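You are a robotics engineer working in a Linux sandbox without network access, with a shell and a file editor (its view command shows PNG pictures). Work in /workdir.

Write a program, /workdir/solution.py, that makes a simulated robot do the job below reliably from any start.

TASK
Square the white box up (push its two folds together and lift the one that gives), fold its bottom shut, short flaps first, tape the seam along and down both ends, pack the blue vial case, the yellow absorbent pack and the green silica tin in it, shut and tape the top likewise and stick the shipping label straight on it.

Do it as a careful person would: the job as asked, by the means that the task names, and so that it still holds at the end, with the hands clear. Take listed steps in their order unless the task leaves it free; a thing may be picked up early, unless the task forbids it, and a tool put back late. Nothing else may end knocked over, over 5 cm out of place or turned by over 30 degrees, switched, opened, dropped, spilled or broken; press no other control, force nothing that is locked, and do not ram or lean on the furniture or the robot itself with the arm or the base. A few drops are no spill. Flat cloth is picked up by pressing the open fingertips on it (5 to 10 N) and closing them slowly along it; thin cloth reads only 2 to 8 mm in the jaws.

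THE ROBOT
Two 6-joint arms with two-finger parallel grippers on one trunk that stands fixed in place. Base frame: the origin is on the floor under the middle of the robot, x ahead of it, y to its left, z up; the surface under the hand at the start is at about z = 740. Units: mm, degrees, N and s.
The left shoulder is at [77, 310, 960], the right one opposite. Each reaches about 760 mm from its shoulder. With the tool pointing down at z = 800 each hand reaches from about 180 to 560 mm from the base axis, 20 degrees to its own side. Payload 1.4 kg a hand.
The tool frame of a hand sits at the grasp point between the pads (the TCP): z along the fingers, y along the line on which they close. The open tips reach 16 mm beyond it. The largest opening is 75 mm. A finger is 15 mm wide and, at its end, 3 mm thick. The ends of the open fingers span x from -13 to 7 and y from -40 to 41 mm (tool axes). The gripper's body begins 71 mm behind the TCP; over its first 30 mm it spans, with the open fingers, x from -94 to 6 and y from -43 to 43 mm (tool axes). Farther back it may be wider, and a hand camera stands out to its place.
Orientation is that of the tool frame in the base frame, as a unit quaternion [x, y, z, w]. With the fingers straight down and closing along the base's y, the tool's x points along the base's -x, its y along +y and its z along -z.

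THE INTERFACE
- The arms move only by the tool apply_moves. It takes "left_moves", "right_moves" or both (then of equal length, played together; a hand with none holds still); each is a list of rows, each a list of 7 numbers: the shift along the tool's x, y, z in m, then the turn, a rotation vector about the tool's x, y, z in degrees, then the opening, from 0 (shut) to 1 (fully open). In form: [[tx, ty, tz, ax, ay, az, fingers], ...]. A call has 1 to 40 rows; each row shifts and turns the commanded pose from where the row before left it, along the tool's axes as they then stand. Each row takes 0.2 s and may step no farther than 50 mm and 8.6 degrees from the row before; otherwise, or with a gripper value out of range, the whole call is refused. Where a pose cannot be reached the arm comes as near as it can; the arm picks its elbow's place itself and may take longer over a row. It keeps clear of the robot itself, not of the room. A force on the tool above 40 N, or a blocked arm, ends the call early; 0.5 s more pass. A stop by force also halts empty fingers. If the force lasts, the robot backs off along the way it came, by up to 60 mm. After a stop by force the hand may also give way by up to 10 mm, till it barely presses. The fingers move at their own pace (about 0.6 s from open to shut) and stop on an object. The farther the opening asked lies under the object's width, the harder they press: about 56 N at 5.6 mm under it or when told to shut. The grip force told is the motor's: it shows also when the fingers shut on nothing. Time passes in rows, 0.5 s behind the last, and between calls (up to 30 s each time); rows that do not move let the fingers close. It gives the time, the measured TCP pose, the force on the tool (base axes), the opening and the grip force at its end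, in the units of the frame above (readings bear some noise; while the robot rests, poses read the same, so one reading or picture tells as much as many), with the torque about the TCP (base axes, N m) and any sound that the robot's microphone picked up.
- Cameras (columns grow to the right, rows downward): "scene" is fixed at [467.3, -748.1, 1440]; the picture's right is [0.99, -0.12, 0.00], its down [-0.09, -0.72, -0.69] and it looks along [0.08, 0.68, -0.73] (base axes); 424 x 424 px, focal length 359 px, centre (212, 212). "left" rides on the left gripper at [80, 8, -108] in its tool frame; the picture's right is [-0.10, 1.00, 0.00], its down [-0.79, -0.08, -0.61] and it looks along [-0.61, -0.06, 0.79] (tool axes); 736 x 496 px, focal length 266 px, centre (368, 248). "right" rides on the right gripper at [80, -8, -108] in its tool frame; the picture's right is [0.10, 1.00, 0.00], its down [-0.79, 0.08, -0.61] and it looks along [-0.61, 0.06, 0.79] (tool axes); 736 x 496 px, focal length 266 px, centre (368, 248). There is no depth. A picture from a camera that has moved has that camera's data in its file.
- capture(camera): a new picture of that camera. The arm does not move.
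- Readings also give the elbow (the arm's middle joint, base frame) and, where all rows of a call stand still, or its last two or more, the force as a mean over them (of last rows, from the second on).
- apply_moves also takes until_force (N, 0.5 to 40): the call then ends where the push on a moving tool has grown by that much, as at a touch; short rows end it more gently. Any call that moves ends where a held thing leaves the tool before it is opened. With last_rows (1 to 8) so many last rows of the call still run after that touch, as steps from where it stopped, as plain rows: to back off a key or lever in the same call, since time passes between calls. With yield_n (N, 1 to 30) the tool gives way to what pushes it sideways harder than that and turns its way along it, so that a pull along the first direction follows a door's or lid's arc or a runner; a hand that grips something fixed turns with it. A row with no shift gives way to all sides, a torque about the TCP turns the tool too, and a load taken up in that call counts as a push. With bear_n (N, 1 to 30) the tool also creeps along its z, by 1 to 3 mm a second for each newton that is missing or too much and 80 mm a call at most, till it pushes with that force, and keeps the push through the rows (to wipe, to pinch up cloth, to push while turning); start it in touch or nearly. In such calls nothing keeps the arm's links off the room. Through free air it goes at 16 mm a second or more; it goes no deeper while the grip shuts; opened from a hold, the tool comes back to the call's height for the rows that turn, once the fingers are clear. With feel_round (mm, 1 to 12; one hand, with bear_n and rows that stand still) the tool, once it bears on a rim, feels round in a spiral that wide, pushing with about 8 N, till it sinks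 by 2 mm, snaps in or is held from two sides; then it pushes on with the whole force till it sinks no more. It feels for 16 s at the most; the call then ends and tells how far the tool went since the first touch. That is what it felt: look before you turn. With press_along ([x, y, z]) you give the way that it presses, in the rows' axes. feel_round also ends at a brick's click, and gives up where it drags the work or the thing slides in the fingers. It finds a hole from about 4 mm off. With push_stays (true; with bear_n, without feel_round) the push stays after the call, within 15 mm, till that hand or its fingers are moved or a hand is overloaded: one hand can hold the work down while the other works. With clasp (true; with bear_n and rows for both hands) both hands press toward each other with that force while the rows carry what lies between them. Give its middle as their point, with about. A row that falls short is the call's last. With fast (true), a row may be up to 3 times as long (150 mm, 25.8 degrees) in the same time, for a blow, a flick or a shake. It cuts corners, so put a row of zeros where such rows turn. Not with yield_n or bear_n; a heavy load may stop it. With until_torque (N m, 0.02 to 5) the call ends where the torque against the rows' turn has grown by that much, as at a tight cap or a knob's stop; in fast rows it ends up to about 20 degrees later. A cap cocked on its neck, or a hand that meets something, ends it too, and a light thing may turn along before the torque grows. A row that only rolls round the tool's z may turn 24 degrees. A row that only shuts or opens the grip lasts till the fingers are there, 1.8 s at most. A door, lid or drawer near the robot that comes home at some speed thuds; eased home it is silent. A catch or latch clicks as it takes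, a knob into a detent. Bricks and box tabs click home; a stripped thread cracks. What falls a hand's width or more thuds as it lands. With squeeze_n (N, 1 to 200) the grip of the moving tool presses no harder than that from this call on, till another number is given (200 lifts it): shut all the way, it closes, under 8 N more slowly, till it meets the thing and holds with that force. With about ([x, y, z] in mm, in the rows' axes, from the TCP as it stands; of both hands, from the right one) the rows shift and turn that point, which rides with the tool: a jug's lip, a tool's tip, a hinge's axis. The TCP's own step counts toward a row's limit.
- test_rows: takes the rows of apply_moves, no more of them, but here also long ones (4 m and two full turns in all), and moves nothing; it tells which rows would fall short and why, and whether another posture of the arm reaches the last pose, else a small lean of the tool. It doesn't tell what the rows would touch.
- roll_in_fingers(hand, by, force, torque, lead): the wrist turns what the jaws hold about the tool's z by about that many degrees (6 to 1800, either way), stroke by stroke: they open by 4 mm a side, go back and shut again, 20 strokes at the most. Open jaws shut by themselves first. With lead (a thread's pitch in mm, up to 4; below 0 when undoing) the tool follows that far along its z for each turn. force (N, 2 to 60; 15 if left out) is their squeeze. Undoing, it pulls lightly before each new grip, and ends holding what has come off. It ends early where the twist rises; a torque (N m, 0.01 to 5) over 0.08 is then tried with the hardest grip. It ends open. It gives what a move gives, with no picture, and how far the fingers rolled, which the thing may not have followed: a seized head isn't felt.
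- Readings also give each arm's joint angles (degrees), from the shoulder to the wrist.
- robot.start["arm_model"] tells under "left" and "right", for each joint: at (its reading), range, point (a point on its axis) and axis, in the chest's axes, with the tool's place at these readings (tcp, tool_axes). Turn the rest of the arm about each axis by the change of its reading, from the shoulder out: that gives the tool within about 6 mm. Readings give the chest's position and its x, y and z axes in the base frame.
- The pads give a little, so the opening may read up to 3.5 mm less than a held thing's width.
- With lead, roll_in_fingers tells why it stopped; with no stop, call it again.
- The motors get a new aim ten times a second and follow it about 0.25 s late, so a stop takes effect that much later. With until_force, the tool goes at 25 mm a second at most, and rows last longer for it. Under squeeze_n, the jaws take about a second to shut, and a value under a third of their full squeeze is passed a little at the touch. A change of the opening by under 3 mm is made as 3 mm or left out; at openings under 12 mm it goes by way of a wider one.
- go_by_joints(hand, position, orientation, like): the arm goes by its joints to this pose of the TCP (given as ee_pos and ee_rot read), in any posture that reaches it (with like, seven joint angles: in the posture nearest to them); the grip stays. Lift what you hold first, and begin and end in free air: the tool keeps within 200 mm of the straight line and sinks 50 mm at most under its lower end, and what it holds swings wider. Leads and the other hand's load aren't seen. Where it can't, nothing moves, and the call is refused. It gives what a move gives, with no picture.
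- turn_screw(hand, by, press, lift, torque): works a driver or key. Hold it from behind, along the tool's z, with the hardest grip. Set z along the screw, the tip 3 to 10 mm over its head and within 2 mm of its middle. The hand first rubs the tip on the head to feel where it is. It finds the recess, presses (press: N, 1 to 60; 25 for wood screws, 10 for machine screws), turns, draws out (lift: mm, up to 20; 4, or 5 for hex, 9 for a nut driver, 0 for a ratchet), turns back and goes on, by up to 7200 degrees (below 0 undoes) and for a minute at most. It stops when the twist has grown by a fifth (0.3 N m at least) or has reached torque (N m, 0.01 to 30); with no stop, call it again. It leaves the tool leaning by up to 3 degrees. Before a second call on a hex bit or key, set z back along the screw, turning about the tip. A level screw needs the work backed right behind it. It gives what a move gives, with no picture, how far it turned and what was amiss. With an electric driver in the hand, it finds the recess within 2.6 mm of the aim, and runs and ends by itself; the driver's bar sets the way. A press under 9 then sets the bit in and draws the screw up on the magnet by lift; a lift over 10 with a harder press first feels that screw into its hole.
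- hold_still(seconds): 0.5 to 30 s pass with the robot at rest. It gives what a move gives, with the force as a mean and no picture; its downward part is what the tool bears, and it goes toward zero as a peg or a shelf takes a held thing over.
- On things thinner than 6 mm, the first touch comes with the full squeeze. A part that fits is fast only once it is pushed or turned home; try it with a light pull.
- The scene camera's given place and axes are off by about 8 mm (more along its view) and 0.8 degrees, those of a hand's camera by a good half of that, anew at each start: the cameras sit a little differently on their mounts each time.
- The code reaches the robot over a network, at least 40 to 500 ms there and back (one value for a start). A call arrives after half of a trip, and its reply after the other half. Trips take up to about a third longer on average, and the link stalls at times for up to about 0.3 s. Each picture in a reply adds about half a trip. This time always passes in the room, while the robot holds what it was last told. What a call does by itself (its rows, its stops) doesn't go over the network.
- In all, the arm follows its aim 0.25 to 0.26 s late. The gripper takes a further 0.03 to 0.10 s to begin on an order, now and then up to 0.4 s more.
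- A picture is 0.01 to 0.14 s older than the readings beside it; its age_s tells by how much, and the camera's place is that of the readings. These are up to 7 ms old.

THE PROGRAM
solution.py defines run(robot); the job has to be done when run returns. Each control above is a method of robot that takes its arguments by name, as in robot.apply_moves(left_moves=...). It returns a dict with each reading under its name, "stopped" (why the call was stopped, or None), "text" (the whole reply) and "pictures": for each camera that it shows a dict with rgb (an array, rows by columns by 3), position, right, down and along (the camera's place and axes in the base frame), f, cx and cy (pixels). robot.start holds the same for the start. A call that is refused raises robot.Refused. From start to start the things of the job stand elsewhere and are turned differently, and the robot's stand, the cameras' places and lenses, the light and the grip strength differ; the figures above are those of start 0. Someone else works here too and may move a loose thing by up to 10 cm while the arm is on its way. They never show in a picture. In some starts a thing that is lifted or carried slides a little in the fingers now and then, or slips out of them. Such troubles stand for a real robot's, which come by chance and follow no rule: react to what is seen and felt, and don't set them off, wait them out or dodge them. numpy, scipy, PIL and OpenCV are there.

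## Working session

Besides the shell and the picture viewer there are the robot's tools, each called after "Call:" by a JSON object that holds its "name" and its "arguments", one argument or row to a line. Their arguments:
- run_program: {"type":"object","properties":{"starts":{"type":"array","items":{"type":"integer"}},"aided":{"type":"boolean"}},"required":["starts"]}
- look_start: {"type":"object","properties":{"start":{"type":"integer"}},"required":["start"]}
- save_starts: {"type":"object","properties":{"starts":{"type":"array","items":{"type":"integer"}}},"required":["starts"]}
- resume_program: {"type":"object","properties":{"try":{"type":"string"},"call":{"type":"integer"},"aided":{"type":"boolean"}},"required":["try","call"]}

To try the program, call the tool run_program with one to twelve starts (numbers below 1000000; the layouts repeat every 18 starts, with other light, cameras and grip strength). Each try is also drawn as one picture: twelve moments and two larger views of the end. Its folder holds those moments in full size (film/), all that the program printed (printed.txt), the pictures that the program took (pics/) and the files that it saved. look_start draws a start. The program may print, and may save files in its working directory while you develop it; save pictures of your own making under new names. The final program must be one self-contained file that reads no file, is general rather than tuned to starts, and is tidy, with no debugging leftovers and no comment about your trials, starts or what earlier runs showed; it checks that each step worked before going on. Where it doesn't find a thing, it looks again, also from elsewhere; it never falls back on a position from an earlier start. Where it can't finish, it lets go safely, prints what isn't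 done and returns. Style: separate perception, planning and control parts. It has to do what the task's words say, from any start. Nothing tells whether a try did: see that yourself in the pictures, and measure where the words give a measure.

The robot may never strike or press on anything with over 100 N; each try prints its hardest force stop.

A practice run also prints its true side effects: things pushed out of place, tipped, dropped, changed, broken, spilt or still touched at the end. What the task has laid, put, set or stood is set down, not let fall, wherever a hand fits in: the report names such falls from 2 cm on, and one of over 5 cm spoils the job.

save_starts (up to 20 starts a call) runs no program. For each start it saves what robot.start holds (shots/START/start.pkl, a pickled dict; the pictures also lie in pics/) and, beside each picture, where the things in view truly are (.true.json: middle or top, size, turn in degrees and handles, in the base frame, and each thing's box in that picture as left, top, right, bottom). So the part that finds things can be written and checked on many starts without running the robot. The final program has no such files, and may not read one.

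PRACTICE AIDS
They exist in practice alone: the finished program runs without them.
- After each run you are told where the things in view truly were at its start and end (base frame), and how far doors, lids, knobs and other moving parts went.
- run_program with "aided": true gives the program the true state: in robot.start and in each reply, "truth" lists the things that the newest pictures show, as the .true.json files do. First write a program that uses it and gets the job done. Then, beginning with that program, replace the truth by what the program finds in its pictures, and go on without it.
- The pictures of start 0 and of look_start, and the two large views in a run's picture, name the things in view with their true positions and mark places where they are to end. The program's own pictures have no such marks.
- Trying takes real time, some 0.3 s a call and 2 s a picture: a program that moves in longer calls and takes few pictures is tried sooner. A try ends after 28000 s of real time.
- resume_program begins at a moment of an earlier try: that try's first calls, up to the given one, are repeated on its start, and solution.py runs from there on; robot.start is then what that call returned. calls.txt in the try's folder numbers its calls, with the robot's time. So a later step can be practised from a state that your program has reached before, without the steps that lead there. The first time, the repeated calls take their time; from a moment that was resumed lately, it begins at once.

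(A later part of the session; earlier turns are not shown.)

Call:
{"name": "resume_program", "arguments": {
  "try": "138_start122",
  "call": 101
}}

```text
start 122: the program ran to its end; ended at 245 s after 3 calls; force stops 0; side effects: none; picture: runs/139_start122/film.png
truly, at the start (base frame, mm): white box middle [455.0, -44.0, 742.0], turned -83.0 degrees; blue vial case middle [514.0, 340.0, 759.0], turned 24.0 degrees; white box inside top [410.0, -49.0, 818.0], turned -83.0 degrees; yellow absorbent pack middle [352.0, 200.0, 755.0], turned -90.0 degrees; green silica tin middle [313.0, -320.0, 758.0], turned -84.0 degrees; shipping label middle [446.0, 176.0, 815.0], turned -99.0 degrees; label feeder middle [472.0, 172.0, 777.0], turned -99.0 degrees; white box left bottom flap middle [366.0, -19.0, 748.0], turned to 0.0 degrees (shut 90.0, open 0.0); white box front bottom flap middle [366.0, -55.0, 742.0], turned to 0.0 degrees (shut 90.0, open 0.0); white box back bottom flap middle [384.0, -203.0, 751.0], turned to 0.0 degrees (shut 90.0, open 0.0); white box left wall middle [451.0, -9.0, 748.0], turned to 2.0 degrees (shut 90.0, open 0.0); white box right bottom flap middle [392.0, -238.0, 744.0], turned to -0.0 degrees (shut 90.0, open 0.0); white box left top flap middle [535.0, 0.0, 748.0], turned to 0.0 degrees (shut 90.0, open 0.0); white box back wall middle [472.0, -193.0, 751.0], turned to 178.0 degrees (shut 90.0, open 0.0); white box right wall middle [476.0, -228.0, 744.0], turned to 2.0 degrees (shut 90.0, open 0.0); white box front top flap middle [543.0, -34.0, 742.0], turned to 0.0 degrees (shut 90.0, open 0.0)
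truly, at the end (base frame, mm): white box middle [332.0, -41.0, 866.0], turned -82.0 degrees; blue vial case middle [514.0, 340.0, 759.0], turned 24.0 degrees; yellow absorbent pack middle [352.0, 200.0, 755.0], turned -90.0 degrees; green silica tin middle [313.0, -320.0, 758.0], turned -84.0 degrees; shipping label middle [446.0, 176.0, 815.0], turned -99.0 degrees; white box left bottom flap middle [393.0, 69.0, 950.0], turned to 14.7 degrees (shut 90.0, open 0.0); white box left wall middle [392.0, 79.0, 866.0], turned to 88.9 degrees (shut 90.0, open 0.0); white box back bottom flap middle [483.0, -22.0, 955.0], turned to 1.4 degrees (shut 90.0, open 0.0); white box front bottom flap middle [332.0, -41.0, 955.0], turned to 0.0 degrees (shut 90.0, open 0.0); white box right bottom flap middle [424.0, -142.0, 951.0], turned to 1.0 degrees (shut 90.0, open 0.0); white box back wall middle [484.0, -22.0, 866.0], turned to 91.1 degrees (shut 90.0, open 0.0); white box right wall middle [424.0, -143.0, 866.0], turned to 88.9 degrees (shut 90.0, open 0.0); white box back top flap middle [483.0, -22.0, 778.0], turned to 1.5 degrees (shut 90.0, open 0.0); white box front top flap middle [332.0, -41.0, 778.0], turned to 0.5 degrees (shut 90.0, open 0.0); label feeder middle [472.0, 172.0, 777.0], turned -99.0 degrees; white box right top flap middle [424.0, -143.0, 782.0], turned to 0.0 degrees (shut 90.0, open 0.0)
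truly, parts that move: white box left bottom flap turns from 90 (shut) to 0 (open) degrees: 0 at the start, -0.3 to 14.7 on the way, 14.7 at the end; white box front bottom flap turns from 90 (shut) to 0 (open) degrees: 0 at the start, 0 to 0 on the way, 0 at the end; white box back bottom flap turns from 90 (shut) to 0 (open) degrees: 0 at the start, 0 to 1.6 on the way, 1.4 at the end; white box left wall turns from 90 (shut) to 0 (open) degrees: 2 at the start, 2 to 104.5 on the way, 88.9 at the end; white box right bottom flap turns from 90 (shut) to 0 (open) degrees: -0 at the start, -1 to 1 on the way, 1 at the end; white box left top flap turns from 90 (shut) to 0 (open) degrees: 0 at the start, 0 to 0 on the way, 0 at the end; white box back wall turns from 90 (shut) to 0 (open) degrees: 178 at the start, 75.5 to 178 on the way, 91.1 at the end; white box right wall turns from 90 (shut) to 0 (open) degrees: 2 at the start, 2 to 104.5 on the way, 88.9 at the end
clock: 244.5
left_ee_pos: [400.0, 66.6, 960.7]
left_ee_rot: [-0.008, 0.914, 0.153, 0.376]
left_force: [1.6, -3.1, 0.5]
left_ft_torque: [0.02, -0.01, 0.01]
left_grip_width: 37.9
left_gripper_force: 0.0
left_joint angles: [47.9, 19.7, 0.0, 92.3, 47.7, 134.4, 40.6]
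left_elbow: [133.0, 219.1, 1209.1]
right_ee_pos: [305.9, -230.9, 990.5]
right_ee_rot: [-0.104, 0.95, 0.107, 0.273]
right_force: [1.8, -0.1, 0.6]
right_ft_torque: [-0.02, 0.03, -0.04]
right_grip_width: 74.9
right_gripper_force: 0.0
right_joint angles: [9.1, -24.6, 0.0, 125.1, 46.7, 79.8, -0.3]
right_elbow: [-29.1, -313.8, 1200.0]
left joints allow a turn about the tool's z of: [160.0, -70.0]
chest position: [-0.1, 0.0, 960.1]
chest axes: [[1.0, 0.0, 0.0], [0.0, 1.0, 0.0], [0.0, 0.0, 1.0]]
```

Call:
{"name": "resume_program", "arguments": {
  "try": "138_start122",
  "call": 102
}}

```text
start 122: the program ran to its end; ended at 247 s after 3 calls; force stops 0; side effects: none; picture: runs/140_start122/film.png
truly, at the start (base frame, mm): white box middle [455.0, -44.0, 742.0], turned -83.0 degrees; blue vial case middle [514.0, 340.0, 759.0], turned 24.0 degrees; white box inside top [410.0, -49.0, 818.0], turned -83.0 degrees; yellow absorbent pack middle [352.0, 200.0, 755.0], turned -90.0 degrees; green silica tin middle [313.0, -320.0, 758.0], turned -84.0 degrees; shipping label middle [446.0, 176.0, 815.0], turned -99.0 degrees; label feeder middle [472.0, 172.0, 777.0], turned -99.0 degrees; white box left bottom flap middle [366.0, -19.0, 748.0], turned to 0.0 degrees (shut 90.0, open 0.0); white box front bottom flap middle [366.0, -55.0, 742.0], turned to 0.0 degrees (shut 90.0, open 0.0); white box back bottom flap middle [384.0, -203.0, 751.0], turned to 0.0 degrees (shut 90.0, open 0.0); white box left wall middle [451.0, -9.0, 748.0], turned to 2.0 degrees (shut 90.0, open 0.0); white box right bottom flap middle [392.0, -238.0, 744.0], turned to -0.0 degrees (shut 90.0, open 0.0); white box left top flap middle [535.0, 0.0, 748.0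], turned to 0.0 degrees (shut 90.0, open 0.0); white box back wall middle [472.0, -193.0, 751.0], turned to 178.0 degrees (shut 90.0, open 0.0); white box right wall middle [476.0, -228.0, 744.0], turned to 2.0 degrees (shut 90.0, open 0.0); white box front top flap middle [543.0, -34.0, 742.0], turned to 0.0 degrees (shut 90.0, open 0.0)
truly, at the end (base frame, mm): white box middle [332.0, -41.0, 866.0], turned -82.0 degrees; blue vial case middle [514.0, 340.0, 759.0], turned 24.0 degrees; yellow absorbent pack middle [352.0, 200.0, 755.0], turned -90.0 degrees; green silica tin middle [313.0, -320.0, 758.0], turned -84.0 degrees; shipping label middle [446.0, 176.0, 815.0], turned -99.0 degrees; white box left bottom flap middle [393.0, 69.0, 950.0], turned to 14.7 degrees (shut 90.0, open 0.0); white box front bottom flap middle [332.0, -41.0, 955.0], turned to 0.0 degrees (shut 90.0, open 0.0); white box left wall middle [392.0, 79.0, 866.0], turned to 88.9 degrees (shut 90.0, open 0.0); white box right bottom flap middle [424.0, -142.0, 951.0], turned to 1.0 degrees (shut 90.0, open 0.0); white box back bottom flap middle [483.0, -22.0, 955.0], turned to 1.4 degrees (shut 90.0, open 0.0); white box right wall middle [424.0, -143.0, 866.0], turned to 88.9 degrees (shut 90.0, open 0.0); white box back wall middle [484.0, -22.0, 866.0], turned to 91.1 degrees (shut 90.0, open 0.0); white box front top flap middle [332.0, -41.0, 778.0], turned to 0.5 degrees (shut 90.0, open 0.0); white box right top flap middle [424.0, -143.0, 782.0], turned to 0.0 degrees (shut 90.0, open 0.0); white box back top flap middle [483.0, -22.0, 778.0], turned to 1.5 degrees (shut 90.0, open 0.0); label feeder middle [472.0, 172.0, 777.0], turned -99.0 degrees
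truly, parts that move: white box left bottom flap turns from 90 (shut) to 0 (open) degrees: 0 at the start, 0 to 14.7 on the way, 14.7 at the end; white box front bottom flap turns from 90 (shut) to 0 (open) degrees: 0 at the start, 0 to 0 on the way, 0 at the end; white box back bottom flap turns from 90 (shut) to 0 (open) degrees: 0 at the start, 0 to 1.4 on the way, 1.4 at the end; white box left wall turns from 90 (shut) to 0 (open) degrees: 2 at the start, 2 to 88.9 on the way, 88.9 at the end; white box right bottom flap turns from 90 (shut) to 0 (open) degrees: -0 at the start, -0 to 1 on the way, 1 at the end; white box left top flap turns from 90 (shut) to 0 (open) degrees: 0 at the start, 0 to 0 on the way, 0 at the end; white box back wall turns from 90 (shut) to 0 (open) degrees: 178 at the start, 91.1 to 178 on the way, 91.1 at the end; white box right wall turns from 90 (shut) to 0 (open) degrees: 2 at the start, 2 to 88.9 on the way, 88.9 at the end
clock: 246.6
left_ee_pos: [350.8, 44.3, 1006.6]
left_ee_rot: [-0.005, 0.916, 0.148, 0.372]
left_force: [-0.4, 1.6, -1.5]
left_ft_torque: [-0.03, 0.03, -0.04]
left_grip_width: 37.9
left_gripper_force: 0.0
left_joint angles: [55.6, 18.0, 0.0, 83.3, 65.6, 135.8, 50.7]
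left_elbow: [117.0, 216.1, 1211.1]
right_ee_pos: [305.9, -230.9, 990.5]
right_ee_rot: [-0.104, 0.95, 0.107, 0.273]
right_force: [1.7, -0.1, 0.6]
right_ft_torque: [-0.02, 0.03, -0.04]
right_grip_width: 74.9
right_gripper_force: 0.0
right_joint angles: [9.1, -24.6, 0.0, 125.1, 46.7, 79.8, -0.3]
right_elbow: [-29.1, -313.8, 1200.0]
left joints allow a turn about the tool's z of: [180.0, -60.0]
chest position: [-0.1, 0.0, 960.1]
chest axes: [[1.0, 0.0, 0.0], [0.0, 1.0, 0.0], [0.0, 0.0, 1.0]]
```

Call:
{"name": "resume_program", "arguments": {
  "try": "138_start122",
  "call": 103
}}

```text
start 122: the program ran to its end; ended at 250 s after 3 calls; force stops 0; side effects: parcel left bottom is still touched; parcel front bottom is still touched; picture: runs/141_start122/film.png
truly, at the start (base frame, mm): white box middle [455.0, -44.0, 742.0], turned -83.0 degrees; blue vial case middle [514.0, 340.0, 759.0], turned 24.0 degrees; white box inside top [410.0, -49.0, 818.0], turned -83.0 degrees; yellow absorbent pack middle [352.0, 200.0, 755.0], turned -90.0 degrees; green silica tin middle [313.0, -320.0, 758.0], turned -84.0 degrees; shipping label middle [446.0, 176.0, 815.0], turned -99.0 degrees; label feeder middle [472.0, 172.0, 777.0], turned -99.0 degrees; white box left bottom flap middle [366.0, -19.0, 748.0], turned to 0.0 degrees (shut 90.0, open 0.0); white box front bottom flap middle [366.0, -55.0, 742.0], turned to 0.0 degrees (shut 90.0, open 0.0); white box back bottom flap middle [384.0, -203.0, 751.0], turned to 0.0 degrees (shut 90.0, open 0.0); white box left wall middle [451.0, -9.0, 748.0], turned to 2.0 degrees (shut 90.0, open 0.0); white box right bottom flap middle [392.0, -238.0, 744.0], turned to -0.0 degrees (shut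 90.0, open 0.0); white box left top flap middle [535.0, 0.0, 748.0], turned to 0.0 degrees (shut 90.0, open 0.0); white box back wall middle [472.0, -193.0, 751.0], turned to 178.0 degrees (shut 90.0, open 0.0); white box right wall middle [476.0, -228.0, 744.0], turned to 2.0 degrees (shut 90.0, open 0.0); white box front top flap middle [543.0, -34.0, 742.0], turned to 0.0 degrees (shut 90.0, open 0.0)
truly, at the end (base frame, mm): white box middle [255.0, 95.0, 869.0], turned -122.0 degrees; blue vial case middle [514.0, 340.0, 759.0], turned 24.0 degrees; yellow absorbent pack middle [350.0, 222.0, 755.0], turned -101.0 degrees; green silica tin middle [313.0, -320.0, 758.0], turned -84.0 degrees; shipping label middle [446.0, 176.0, 815.0], turned -99.0 degrees; white box left bottom flap middle [363.0, 142.0, 958.0], turned to 9.7 degrees (shut 90.0, open 0.0); white box front bottom flap middle [248.0, 102.0, 957.0], turned to -0.3 degrees (shut 90.0, open 0.0); white box back bottom flap middle [364.0, 4.0, 973.0], turned to 1.4 degrees (shut 90.0, open 0.0); white box left wall middle [374.0, 140.0, 874.0], turned to 81.7 degrees (shut 90.0, open 0.0); white box right bottom flap middle [247.0, -42.0, 964.0], turned to 1.0 degrees (shut 90.0, open 0.0); white box back wall middle [372.0, -4.0, 885.0], turned to 98.3 degrees (shut 90.0, open 0.0); white box right wall middle [254.0, -49.0, 880.0], turned to 81.7 degrees (shut 90.0, open 0.0); white box left top flap middle [380.0, 133.0, 790.0], turned to 0.0 degrees (shut 90.0, open 0.0); white box front top flap middle [262.0, 88.0, 780.0], turned to 0.5 degrees (shut 90.0, open 0.0); white box back top flap middle [378.0, -10.0, 797.0], turned to 1.1 degrees (shut 90.0, open 0.0); white box right top flap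 middle [260.0, -55.0, 795.0], turned to 0.0 degrees (shut 90.0, open 0.0)
truly, parts that move: white box left bottom flap turns from 90 (shut) to 0 (open) degrees: 0 at the start, 0 to 14.7 on the way, 9.7 at the end; white box front bottom flap turns from 90 (shut) to 0 (open) degrees: 0 at the start, -0.3 to 0 on the way, -0.3 at the end; white box back bottom flap turns from 90 (shut) to 0 (open) degrees: 0 at the start, 0 to 1.4 on the way, 1.4 at the end; white box left wall turns from 90 (shut) to 0 (open) degrees: 2 at the start, 2 to 88.9 on the way, 81.7 at the end; white box right bottom flap turns from 90 (shut) to 0 (open) degrees: -0 at the start, -0 to 1 on the way, 1 at the end; white box left top flap turns from 90 (shut) to 0 (open) degrees: 0 at the start, 0 to 0 on the way, 0 at the end; white box back wall turns from 90 (shut) to 0 (open) degrees: 178 at the start, 91.1 to 178 on the way, 98.3 at the end; white box right wall turns from 90 (shut) to 0 (open) degrees: 2 at the start, 2 to 88.9 on the way, 81.7 at the end
clock: 249.6
left_ee_pos: [311.9, 219.5, 995.8]
left_ee_rot: [0.107, 0.941, -0.125, 0.295]
left_force: [1.9, -1.4, 3.1]
left_ft_torque: [-0.03, 0.09, 0.04]
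left_grip_width: 74.9
left_gripper_force: 0.4
left_joint angles: [10.4, -25.3, 0.0, 125.6, 43.7, 78.6, 1.1]
left_elbow: [-31.0, 317.1, 1199.1]
right_ee_pos: [381.0, -148.0, 1014.8]
right_ee_rot: [-0.074, 0.944, 0.019, 0.32]
right_force: [-0.6, -1.8, -1.1]
right_ft_torque: [-0.01, 0.04, 0.02]
right_grip_width: 45.1
right_gripper_force: 0.0
right_joint angles: [29.4, -4.8, 0.0, 106.1, 43.3, 102.9, 16.3]
right_elbow: [57.9, -300.8, 1223.0]
left joints allow a turn about the tool's z of: [120.0, -120.0]
right joints allow a turn about the tool's z of: [100.0, -140.0]
chest position: [-0.1, 0.0, 960.1]
chest axes: [[1.0, 0.0, 0.0], [0.0, 1.0, 0.0], [0.0, 0.0, 1.0]]
```

```bash
cd /workdir; cat src/e_planning.py src/f_control.py; sed -n 1,22p src/e_planning3.py
```

```text
# ======================================================================================
# Planning
# ======================================================================================

FINGERTIP = vec(0, 0, 15)
RANDOM = np.random.default_rng(0)

# Where a tool is to be, how far its fingers are open (None: as they are), and the force with
# which it is to push at a point of its own.
Aim = namedtuple("Aim", "tool grip push at", defaults=(None, ZERO, FINGERTIP))


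def told_joints(hand, aim, offsets, burden=0.0):
    """The joint angles to command so that the tool is at its aim and pushes as it should."""
    q = joints_at(hand, aim.tool)
    torque = burden + (jacobian(hand, q, aim.tool @ aim.at).T @ aim.push if aim.push.any() else 0)
    return q - offsets + np.degrees(torque / JOINT_STIFFNESS)


TRAVEL_GAP = 22.0
JOINT_STEP = 4.0


class Route:
    """Finds a way in joint space for one arm, round blocks and the other arm."""

    def __init__(self, hand, offsets, shape_at, blocks, other_arm, start, goal):
        self.hand, self.offsets, self.shape_at = hand, offsets, shape_at
        self.blocks, self.other_arm = blocks, other_arm
        self.start, self.goal, self.gap = start, goal, TRAVEL_GAP
        self.ends = [(q, self.clearance(q)) for q in (start, goal)]
        self.margin = min(5.0, joint_margin(start - offsets), joint_margin(goal - offsets)) - 0.1

    def clearance(self, q):
        shape = self.shape_at(q)
        return min(gaps(shape, self.blocks).min(), gap_between(guarded(self.hand, q, shape), self.other_arm))

    def is_free(self, q):
        """Near its two ends the way may lie as close to things as the ends themselves do."""
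        needed = min(self.gap, *(gap - 2 + self.gap / 60 * np.abs(q - end).max() for end, gap in self.ends))
        return joint_margin(q - self.offsets) >= self.margin and joint_margin(q) > 0 and self.clearance(q) >= needed

    def is_open(self, a, b):
        return all(self.is_free(q) for q in joint_line(a, b, JOINT_STEP / 2)[::-1])

    def find(self):
        for self.gap, tries in ((TRAVEL_GAP, 300), (TRAVEL_GAP / 2, 1200)):
            way = [self.start, self.goal] if self.is_open(self.start, self.goal) else self._search(tries)
            if way:
                return way
        raise Trouble(f"the {self.hand} arm finds no free way")

    def _search(self, tries):
        low, high = np.minimum(self.start, self.goal), np.maximum(self.start, self.goal)
        trees = [self._sprout(self.start), self._sprout(self.goal)]
        for attempt in range(tries):
            spread = 25 + attempt / 8
            target = np.clip(RANDOM.uniform(low - spread, high + spread), JOINT_LOW, JOINT_HIGH)
            one = self._grow(trees[attempt % 2], target, 8)
            two = self._grow(trees[1 - attempt % 2], one[-1], 200)
            if np.allclose(one[-1], two[-1]):
                way = one + two[-2::-1]
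                return self._shorten(way[::-1] if attempt % 2 else way)
        return None

    def _sprout(self, root):
        """A tree whose first branches lead the tool straight up, back and outward."""
        tool, tree = tool_at(self.hand, root), [[root]]
        ways_out = UP, -tool.R[:, 2], vec(0, SIDE[self.hand], 0)
        for direction in (*ways_out, *map(sum, combinations(ways_out, 2))):
            way = [root]
            for distance in range(10, 160, 10):
                q = joints_at(self.hand, tool.shifted(direction * distance))
                if np.abs(q - way[-1]).max() > 3 * JOINT_STEP or not self.is_free(q):
                    break
                way = way + [q]
                tree.append(way)
        return tree

    def _grow(self, tree, target, steps):
        """A tree is a list of ways from its root; the nearest one is led on toward the target."""
        way = min(tree, key=lambda w: np.linalg.norm(w[-1] - target))
        for q in joint_line(way[-1], target, JOINT_STEP * 0.75)[:steps]:
            if not self.is_free(q):
                break
            way = way + [q]
            tree.append(way)
        return way

    def _shorten(self, way):
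        short, at = [way[0]], 0
        while at < len(way) - 1:
            ahead = range(len(way) - 1, at + 1, -2)
            at = next((k for k in ahead if self.is_open(way[at], way[k])), at + 1)
            short.append(way[at])
        return short


def joint_line(a, b, step):
    return np.linspace(a, b, int(np.abs(b - a).max() / step) + 2)[1:]


def mirrored(hand, q):
    """A posture of the left arm, as this arm takes it."""
    side = SIDE[hand]
    return np.asarray(q, float) * vec(side, 1, 1, 1, side, side)


def leaning(toward, by, yaw=0.0):
    """The tool pointing down, turned by yaw, then leant so that it points toward a bearing."""
    return rot_z(toward) @ rot_y(-by) @ rot_z(yaw - toward) @ DOWN


# ======================================================================================
# Control
# ======================================================================================

# What a hand carries: the thing as it lay, and the tool's frame in that of the thing.
Load = namedtuple("Load", "thing grasp")


class Arms:
    """Moves both arms by true poses of their tools, allowing for their soft, offset joints."""

    def __init__(self, robot):
        self.robot, self.reply = robot, robot.start
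        self.offsets = {hand: np.zeros(6) for hand in HANDS}
        self.load, self.heard = dict.fromkeys(HANDS), ""
        self.aim = {hand: Aim(self.tool(hand), 1.0) for hand in HANDS}
        self.told = {hand: tool_at(hand, self.readings(hand)) for hand in HANDS}

    # --- readings ---

    def readings(self, hand):
        j, side = self.reply[hand + "_joint angles"], -SIDE[hand]
        return vec(side * j[0], j[1], j[3], j[4], side * (j[5] - 90), side * j[6])

    def joints(self, hand):
        return self.readings(hand) + self.offsets[hand]

    def tool(self, hand):
        return tool_at(hand, self.joints(hand))

    def width(self, hand):
        return self.reply[hand + "_grip_width"]

    def miss(self, hand):
        """Where the working point of a hand is, seen from its aim."""
        aim = self.aim[hand]
        return self.tool(hand) @ aim.at - aim.tool @ aim.at

    def lag(self, hand):
        return np.linalg.norm(self.miss(hand))

    def borne(self):
        """The upward force on both hands together, as the motors tell it."""
        return sum(self.reply[hand + "_force"][2] for hand in HANDS)

    def pushing(self, hand, at=FINGERTIP):
        """The force that the hand exerts, judged by how far its joints give."""
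        give = np.radians(joints_at(hand, self.told[hand]) - self.readings(hand))
        trust = 1 / vec(1.2, 1.2, 1.2, 0.1, 0.1, 0.08)
        levers = jacobian(hand, self.joints(hand), self.tool(hand) @ at).T
        return np.linalg.lstsq(levers * trust[:, None], JOINT_STIFFNESS * give * trust, rcond=None)[0]

    def shape(self, hand, q=None, grip=None):
        q = self.joints(hand) if q is None else q
        shape = arm_shape(hand, q, self.width(hand) / FULL_OPENING if grip is None else grip)
        if self.load[hand]:
            thing, grasp = self.load[hand]
            shape = balls(shape, carried(tool_at(hand, q) @ grasp.inverse, bulk(thing.form)))
        return shape

    def shape_and_shadow(self, hand, q, grip):
        """The arm's shape, with a ball on the floor under the middle of what it carries."""
        shape = self.shape(hand, q, grip)
        if self.load[hand]:
            shape = balls(shape, ((tool_at(hand, q) @ self.load[hand].grasp.inverse).p * vec(1, 1, 0), 15))
        return shape

    def recalibrate(self, offsets):
        self.offsets = offsets
        for hand in HANDS:
            q = joints_at(hand, self.told[hand]) + offsets[hand]
            self.aim[hand] = Aim(tool_at(hand, q), self.aim[hand].grip)

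    def anchor(self, *hands):
        """Makes the robot's own idea of the commanded pose the same as the one kept here, as the two drift apart."""
        for hand in hands:
            told = self.told[hand]
            with suppress(Trouble):
                self._call(self.robot.go_by_joints, hand=hand, position=told.p.tolist(),
                           orientation=Rotation.from_matrix(told.R).as_quat().tolist(),
                           like=list(self.reply[hand + "_joint angles"]))

    def relax(self, *hands):
        """Makes the hands aim for where they are, or for just short of it if that is at the end of their reach."""
        for hand in hands:
            told = eased(eased(self.joints(hand)) - self.offsets[hand])
            self.aim[hand] = Aim(tool_at(hand, told + self.offsets[hand]), self.aim[hand].grip)
            self.told[hand] = tool_at(hand, told)
        self.anchor(*hands)

    # --- moves ---

    def move(self, step=30.0, turn=6.0, squeeze=None, **ways):
        """Leads each named hand straight through its aims, in step with the other one."""
        ways = {hand: [as_aim(aim) for aim in (way if isinstance(way, list) else [way])]
                for hand, way in ways.items()}
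        tracks = {hand: [self.aim[hand]] for hand in ways}
        for k in range(max(map(len, ways.values()))):
            legs = {hand: (tracks[hand][-1], way[min(k, len(way) - 1)]) for hand, way in ways.items()}
            count = max(rows_needed(a, b, step, turn) for a, b in legs.values())
            for hand, (a, b) in legs.items():
                tracks[hand] += [between(a, b, (i + 1) / count) for i in range(count)]
        self._play({hand: track[1:] for hand, track in tracks.items()}, {"squeeze_n": squeeze} if squeeze else {})

    def follow(self, poses, step=6.0, turn=3.0, squeeze=None):
        """Goes through the poses of a script."""
        ways = {hand: [self.aim[hand]] for hand in HANDS if any(hand in pose.aims for pose in poses)}
        for pose, (hand, way) in product(poses, ways.items()):
            way.append(pose.aims.get(hand, way[-1]))
        self.move(step, turn, squeeze, **{hand: way[1:] for hand, way in ways.items()})

    def grip(self, squeeze=200, **grips):
        self.move(squeeze=squeeze, **{hand: [self.aim[hand]._replace(grip=grip)] * 2
                                      for hand, grip in grips.items()})

    def withdraw(self, hand):
        """Lets go of whatever is in the fingers, and draws the hand back as far as its joints allow."""
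        self.grip(**{hand: min(self.width(hand) + 14, FULL_OPENING) / FULL_OPENING})
        tool = self.aim[hand].tool
        for away in (tool.backed(80), tool.backed(40).raised(40), tool.raised(50), tool.backed(30)):
            if joint_margin(joints_at(hand, away)) > 3:
                self.move(8, **{hand: away})
                return

    def travel(self, blocks, **goals):
        """Takes each named hand to its aim through free air."""
        goals = {hand: as_aim(goal) for hand, goal in goals.items()}
        goals = {hand: between(self.aim[hand], goal, 1.0) for hand, goal in goals.items()}
        routes = self._routes(blocks, goals)
        for stage in [routes] if self._fit_together(routes, goals) else [[r] for r in routes]:
            count = max(len(way) for _, way in stage)
            self.move(step=45, turn=7.5, **{
                hand: [Aim(tool_at(hand, way[min(k, len(way) - 1)]), goals[hand].grip)
                       for k in range(count)] for hand, way in stage})

    def _routes(self, blocks, goals):
        """The ways of the hands, in an order in which they can be gone one after the other."""
        failure = None
        for order in (list(goals), list(goals)[::-1])[:len(goals)]:
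            at, routes = {hand: joints_at(hand, self.aim[hand].tool) for hand in HANDS}, []
            try:
                for hand in order:
                    goal, other = joints_at(hand, goals[hand].tool), OTHER[hand]
                    if joint_margin(goal) < 0:
                        raise Trouble(f"the {hand} hand cannot reach its goal")
                    shape_at = partial(self.shape_and_shadow, hand, grip=goals[hand].grip)
                    route = Route(hand, self.offsets[hand], shape_at, blocks,
                                  guarded(other, at[other], self.shape(other, at[other])), at[hand], goal)
                    if route.ends[1][1] < -3:
                        raise Trouble(f"the {hand} hand has no room at its goal")
                    way = route.find()
                    routes.append((hand, np.vstack([joint_line(a, b, 6) for a, b in zip(way, way[1:])])))
                    at[hand] = goal
                return routes
            except Trouble as trouble:
                failure = trouble
        raise failure

    def _fit_together(self, routes, goals):
        if len(routes) < 2:
            return True
        apart = []
        for k in range(max(len(way) for _, way in routes)):
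            at = {hand: way[min(k, len(way) - 1)] for hand, way in routes}
            shapes = [guarded(hand, q, self.shape(hand, q, goals[hand].grip)) for hand, q in at.items()]
            apart.append(gap_between(*shapes))
        return min(apart) >= min(2 * TRAVEL_GAP, apart[0], apart[-1])

    def _command(self, hand, aim):
        """The pose to tell the robot for an aim."""
        burden = 0.0
        if self.load[hand]:
            thing, grasp = self.load[hand]
            burden = jacobian(hand, joints_at(hand, aim.tool), (aim.tool @ grasp.inverse).p)[2] * thing.holding.weight
        q = told_joints(hand, aim, self.offsets[hand], burden)
        if joint_margin(q) < 0:
            raise Trouble(f"the {hand} hand cannot reach {aim.tool.p.round()}")
        return tool_at(hand, q)

    def _play(self, tracks, options):
        commands = {hand: [self.told[hand]] + [self._command(hand, aim) for aim in track]
                    for hand, track in tracks.items()}
        count, self.heard = len(next(iter(tracks.values()))), ""
        for first in range(0, count, 40):
            part = range(first, min(first + 40, count))
            rows = {hand + "_moves": [row(*commands[hand][k:k + 2], tracks[hand][k].grip) for k in part]
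                    for hand in tracks}
            self._call(self.robot.apply_moves, **rows, **options)
            for hand in tracks:
                self.aim[hand], self.told[hand] = tracks[hand][part[-1]], commands[hand][part[-1] + 1]
            self.heard += str(self.reply.get("heard") or "")
            stopped = self.reply["stopped"]
            if stopped or "out of reach" in self.reply["text"]:
                self.relax(*tracks)
                raise Trouble(f"a move was stopped: {stopped}" if stopped else "an arm fell short of its aim")

    def _call(self, control, **arguments):
        try:
            self.reply = control(**arguments)
        except self.robot.Refused as refusal:
            raise Trouble(f"the robot refused a move: {refusal}") from refusal


def as_aim(goal):
    return goal if isinstance(goal, Aim) else Aim(goal)


def rows_needed(a, b, step, turn):
    distance, angle = a.tool.apart(b.tool)
    return int(max(1, np.ceil(max(distance / step, angle / turn, np.linalg.norm(b.push - a.push) / 3))))


def between(a, b, share):
    return Aim(a.tool.toward(b.tool, share), a.grip if b.grip is None else b.grip,
               a.push + (b.push - a.push) * share, a.at + (b.at - a.at) * share)


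def row(before, after, grip):
    change = before.inverse @ after
    return [*(change.p / 1000).tolist(), *turn_of(change.R).tolist(), float(grip)]


# --- the recipes ----------------------------------------------------------------------

X, Y = EYE[0], EYE[1]
END_WALL = HALF_LENGTH + HALF_CARD


def resting(hand, outward=0.0):
    return Aim(tool_at(hand, mirrored(hand, (outward - 10, -25, 125, 45, 10, 0))), 1.0)


REST = {hand: resting(hand) for hand in HANDS}


def touch(frame, point, R, into, force=0.0, grip=0.0, down=0.0):
    """The fingertips at a point of a frame, leading with the corner that meets the surface first."""
    x, y, _ = np.tanh(4 * into @ R)
    at = vec(9 * x - 3, 3 * y * (grip == 0), 16)
    return Aim(frame @ placing(at, vec(*point), R), grip, frame.R @ into * force - UP * down, at)
```

```bash
cd /workdir; cat src/e_planning2.py; cat dev/mk.py
```

```text
# --- scripts, and how they are fitted to the table ------------------------------------

# The aims of the hands, the model of the thing that they work on, whether the fingers may touch
# it, the model of a thing that the first of the hands carries, and whether the pose is binding.
Pose = namedtuple("Pose", "aims worked touching carried binding")
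Plan = namedtuple("Plan", "values place script worst in_the_way")
# An arm's shape: whole, in two parts, and as the robot takes it to be; its shortfalls toward
# its joints' limits and the table, and those toward the things that stand about.
Posture = namedtuple("Posture", "shape fingers rest as_told strain nearness")
# A shortfall is 0 where there is ample room and 10 where there is none left.
AMPLE, BEARABLE = 4.0, 7.5


class Script(dict):
    """Named runs of poses. A hand that has no aim in a pose stays where it is."""

    def add(self, name, worked=None, touching=True, carried=None, **aims):
        self.setdefault(name, []).append(Pose(aims, worked, touching, carried, True))

    def then(self, following):
        """Makes the place at which this script ends suit the one that is to follow."""
        self["then"] = [pose._replace(binding=False) for pose in following.poses[::2]]
        return self

    @property
    def poses(self):
        aims, poses = {}, []
        for pose in (pose for run in self.values() for pose in run):
            aims = {**pose.aims, **{hand: aim for hand, aim in aims.items() if hand not in pose.aims}}
            poses.append(pose._replace(aims=aims))
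        return poses

    @property
    def sweep(self):
        """Balls for all that moves."""
        groups = []
        for pose in self.poses:
            groups += [arm_shape(hand, joints_at(hand, aim.tool), aim.grip) for hand, aim in pose.aims.items()]
            groups += [bulk(model) for model in (pose.worked, pose.carried) if model]
        return balls(*groups)


class Recipe:
    """Writes a script for things from free values: ranges as (least, usual, most), choices as lists."""

    def __init__(self, write, free, station=None, values=()):
        self.write, self.free, self.station, self.values = write, free, station, dict(values)

    def __call__(self, *things, **values):
        usual = {name: free[0] if isinstance(free, list) else free[1] for name, free in self.free.items()}
        return self.write(*things, **{**usual, **self.values, **values})

    def given(self, **values):
        """The same recipe with these values settled."""
        free = {name: free for name, free in self.free.items() if name not in values}
        return Recipe(self.write, free, self.station, {**self.values, **values})

    def like(self, values):
        """The same recipe with these values as its usual ones."""
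        free = {name: (free[0], values[name], free[2]) if isinstance(free, tuple)
                else sorted(free, key=lambda choice: choice != values[name]) for name, free in self.free.items()}
        return Recipe(self.write, free, self.station, self.values)

    def at(self, station):
        return Recipe(self.write, self.free, station, self.values)

    def here(self):
        return self.at(None)


def recipe(station=None, **free):
    """A station holds the ranges of x, y and yaw within which the thing may be shifted first."""
    return lambda write: Recipe(write, free, station)


def bulk(model):
    return balls((model.edges[::2], 2.0), (model.skin[::3], 2.0))


def shortfall(room, wanted):
    return 10 * np.maximum(1 - np.asarray(room) / wanted, 0)


class Planner:
    """Tunes a recipe till its poses are within reach and clear of what stands about."""

    def __init__(self, bench, offsets, thing, *also_handled):
        self.bench, self.offsets, self.thing, self.also_handled = bench, offsets, thing, also_handled
        handled = [one.name for one in (thing, *also_handled)]
        others = [other for other in bench.things.values() if other.name not in handled]
        groups = [bench.fixtures] + [other.model.blocks for other in others]
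        self.names = np.array(["fixtures"] + [other.name for other in others])
        self.blocks = [b for group in groups for b in group]
        self.firsts = np.cumsum([0] + [len(group) for group in groups[:-1]])
        self.already = np.max([self._crowding(one.model) for one in (thing, *also_handled)], axis=0)
        self._postures = {}

    def plan(self, recipe, movable=(), content_with=AMPLE):
        """A plan for the thing where it stands if that will do, and round the movable items if that can be."""
        plan = self._plan_at(recipe, None, movable)
        if plan.worst > content_with and recipe.station:
            shifted = self._plan_at(recipe, recipe.station, movable)
            if shifted.worst < plan.worst - 2 * (plan.worst < BEARABLE):
                plan = shifted
        if plan.worst > BEARABLE:
            raise NoRoom(f"there is no room to work on the {self.thing.name}")
        return plan

    def _plan_at(self, recipe, station, movable):
        plan = self._tune(recipe, station, movable)
        if plan.worst < BEARABLE and plan.in_the_way:
            around = self._tune(recipe.like(plan.values), station, ())
            if around.worst < AMPLE:
                return around
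        return plan

    def _tune(self, recipe, station, movable):
        ranges = {name: free for name, free in recipe.free.items() if isinstance(free, tuple)}
        choices = {name: free for name, free in recipe.free.items() if isinstance(free, list)}
        choices = [dict(zip(choices, chosen)) for chosen in product(*choices.values())]
        low, usual, high = np.array([*ranges.values(), *(station or ())], float).reshape(-1, 3).T
        scale, fixed = (high - low) / 4, ~np.isin(self.names, list(movable))
        low, high = (low - usual) / scale, (high - usual) / scale

        def weigh(steps, chosen):
            numbers = usual + steps * scale
            values = {**dict(zip(ranges, numbers)), **chosen}
            place = level(*numbers[-3:]) if station else None
            script = recipe(self.thing.at(place or self.thing.place), *self.also_handled, **values)
            own, others = self.shortfalls(script)
            misfit = np.concatenate([own.ravel(), others[:, fixed].ravel()])
            in_the_way = self.names[~fixed & (others.max(0) > AMPLE)].tolist()
            return np.concatenate([misfit, 0.7 * steps]), Plan(values, place, script, misfit.max(), in_the_way)

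        def best(starts, count):
            return sorted(starts, key=lambda start: np.linalg.norm(weigh(*start)[0]))[:count]

        def starts():
            yield from best([(0 * usual, chosen) for chosen in choices], 2)
            yield from best([(0.8 * RANDOM.uniform(low, high), choices[k % len(choices)])
                             for k in range(5 * len(usual))], 8)

        plans = []
        for steps, chosen in starts():
            if len(usual):
                steps = descend(lambda steps: weigh(steps, chosen)[0], steps, low, high)
            plans.append(weigh(steps, chosen)[1])
            good_enough = min(AMPLE + 0.8 * (len(plans) - 1), BEARABLE - 0.5)
            if min(plan.worst for plan in plans) < good_enough or recipe.station and not station:
                break
        return min(plans, key=lambda plan: plan.worst)

    def _nearness(self, shape, wanted):
        return shortfall(np.minimum.reduceat(gaps(shape, self.blocks), self.firsts), wanted)

    def _crowding(self, model):
        """How far a thing comes too near to each part of the others and, last, to the table's edge."""
        inset = self.bench.inset(model.edges[model.edges[:, 2] < TABLE + 14]).min(initial=99)
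        return np.append(shortfall(gaps(bulk(model), self.blocks), 22), shortfall(inset + 35, 35))

    def _posture(self, hand, aim):
        key = hand, aim.grip, aim.tool.p.tobytes(), aim.tool.R.tobytes(), aim.push.tobytes()
        if key not in self._postures:
            if len(self._postures) > 1000:
                self._postures.clear()
            q, told = joints_at(hand, aim.tool), told_joints(hand, aim, self.offsets[hand])
            shape = arm_shape(hand, q, aim.grip)
            fingers, rest = (Balls(*(part[(shape.radii == 0) == kind] for part in shape)) for kind in (True, False))
            margin = min(joint_margin(q), joint_margin(told) + 1)
            self._postures[key] = Posture(
                shape, fingers, rest, guarded(hand, told, arm_shape(hand, told, aim.grip)),
                shortfall((margin, gaps(rest, [self.bench.table])[0]), (12, 14)), self._nearness(shape, 20))
        return self._postures[key]

    def shortfalls(self, script):
        """For each pose: those of the hands at their work, and those toward each other thing."""
        own, others = [], []
        for pose in script.poses:
            mine, near = np.zeros(11), np.zeros((4, len(self.names)))
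            arms = [self._posture(hand, aim) for hand, aim in pose.aims.items()]
            for k, arm in enumerate(arms):
                mine[4 * k:4 * k + 2], near[k] = arm.strain, arm.nearness
                if pose.worked:
                    mine[4 * k + 2] = shortfall(gaps(arm.rest, pose.worked.blocks).min(), 10)
                    mine[4 * k + 3] = shortfall(gaps(arm.fingers, pose.worked.blocks).min() + 11 * pose.touching, 8)
            if len(arms) == 2:
                room = gap_between(arms[0].as_told, arms[1].as_told)
                mine[8] = shortfall(min(room, gap_between(arms[0].shape, arms[1].shape)) if room < 70 else room, 30)
            if pose.carried:
                near[2] = self._nearness(bulk(pose.carried), 16)
                if len(arms) == 2:
                    mine[9] = shortfall(gaps(arms[1].shape, pose.carried.blocks).min(), 14)
                elif pose.worked and not pose.touching:
                    mine[9] = shortfall(gaps(bulk(pose.carried), pose.worked.blocks).min(), 25)
            if pose.worked:
                crowding = np.maximum(self._crowding(pose.worked) - self.already, 0)
                near[3], mine[10] = np.maximum.reduceat(crowding[:-1], self.firsts), crowding[-1]
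            own.append(mine if pose.binding else AMPLE * mine / (mine + 8))
            others.append(near if pose.binding else AMPLE * near / (near + 8))
        return np.array(own), np.vstack(others)

    def free_spot(self, hand, sweep):
        """A place for the thing within easy reach, well away from all else and from a sweep."""
        spots = GRID[::3, ::3].reshape(-1, 3)
        reach = np.linalg.norm((spots - arm_base(hand))[:, :2], axis=1)
        handy = (reach > 260) & (reach < 500) & (self.bench.inset(spots) > 45) & (spots[:, 1] < self.bench.left - 130)
        spots, reach = spots[handy], reach[handy]
        low = sweep.centres[:, 2] - sweep.radii < TABLE + 60
        swept = (cdist(spots[:, :2], sweep.centres[low, :2]) - sweep.radii[low]).min(1, initial=999)
        beside = np.array([gaps(balls((spot + UP * 25, 0)), self.blocks).min() for spot in spots])
        worth = (np.minimum(swept, 110) + np.minimum(beside, 100) + 0.25 * np.minimum(SIDE[hand] * spots[:, 1], 450)
                 - 0.05 * np.linalg.norm(spots - self.thing.place.p, axis=1) - 0.6 * np.maximum(reach - 410, 0))
        size = self.thing.size[0] / 2
        worth[(swept < size + 20) | (beside < size + 20)] = -np.inf
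        if np.isinf(worth.max(initial=-np.inf)):
            raise Trouble(f"there is no free place for the {self.thing.name}")
        return spots[worth.argmax()]


def descend(misfit, values, low, high):
    """The values between bounds, sought from the ones given, that make the sum of squared misfits small."""
    now = misfit(values)
    for _ in range(10):
        if np.abs(now).max() < 1.5:
            break
        slopes = np.column_stack([misfit(values + step * 0.05) - now for step in np.eye(len(values))]) / 0.05
        pull = -slopes.T @ now
        slopes[:, ((values <= low) & (pull < 0)) | ((values >= high) & (pull > 0))] = 0
        trials = [np.clip(values - np.linalg.solve(slopes.T @ slopes + damping * np.eye(len(values)), slopes.T @ now),
                          low, high) for damping in (0.3, 5, 60, 800)]
        after, best = min(((misfit(trial), trial) for trial in trials), key=lambda pair: pair[0] @ pair[0])
        gain = now @ now - after @ after
        if gain > 0:
            values, now = best, after
        if gain < 1 + 0.03 * now @ now:
            break
    return values
"""mk.py [FIRST [LAST]] [-s run/tag] [-x extra.py] [-raw] [-final]"""
import sys,glob,base64,zlib,pickle,re
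A=sys.argv[1:]; src=''.join(open(f).read() for f in sorted(glob.glob('/workdir/src/[a-y]_*.py')))
def opt(k):
    if k in A: i=A.index(k); v=A[i+1]; del A[i:i+2]; return v
st,ex=opt('-s'),opt('-x'); N=[int(a) for a in A if a.isdigit()]
if '-final' not in A:
    S=None
    if st:
        r,tag=st.split('/'); d=glob.glob(f'/workdir/runs/{r}*')[0]
        if tag[0]=='l':
            exec(open('/workdir/dev/lib.py').read()); o=loads(open(f'{d}/look{int(tag[1:]):03d}.pkl','rb').read(),Proxy.__new__(Proxy)); b=dumps((o['n'],o['job']))
        else: b=open(f'{d}/cp_{tag}.pkl','rb').read()
        S=base64.b64encode(zlib.compress(b)).decode()
        print(d.split('/')[-1],re.findall(rf'== {tag} call \d+',open(glob.glob(d+'/log.txt')[0] if glob.glob(d+'/log.txt') else d+'/printed.txt').read()))
    src+=open('/workdir/dev/harness.py').read()+f'STATE={S!r}\nFIRST={N[0] if N else 0}\nLAST={N[1] if len(N)>1 else 99}\nRAW={"-raw" in A}\nEXTRA={(open(ex).read() if ex else None)!r}\n'
open('/workdir/solution.py','w').write(src); compile(src,'solution.py','exec')
```

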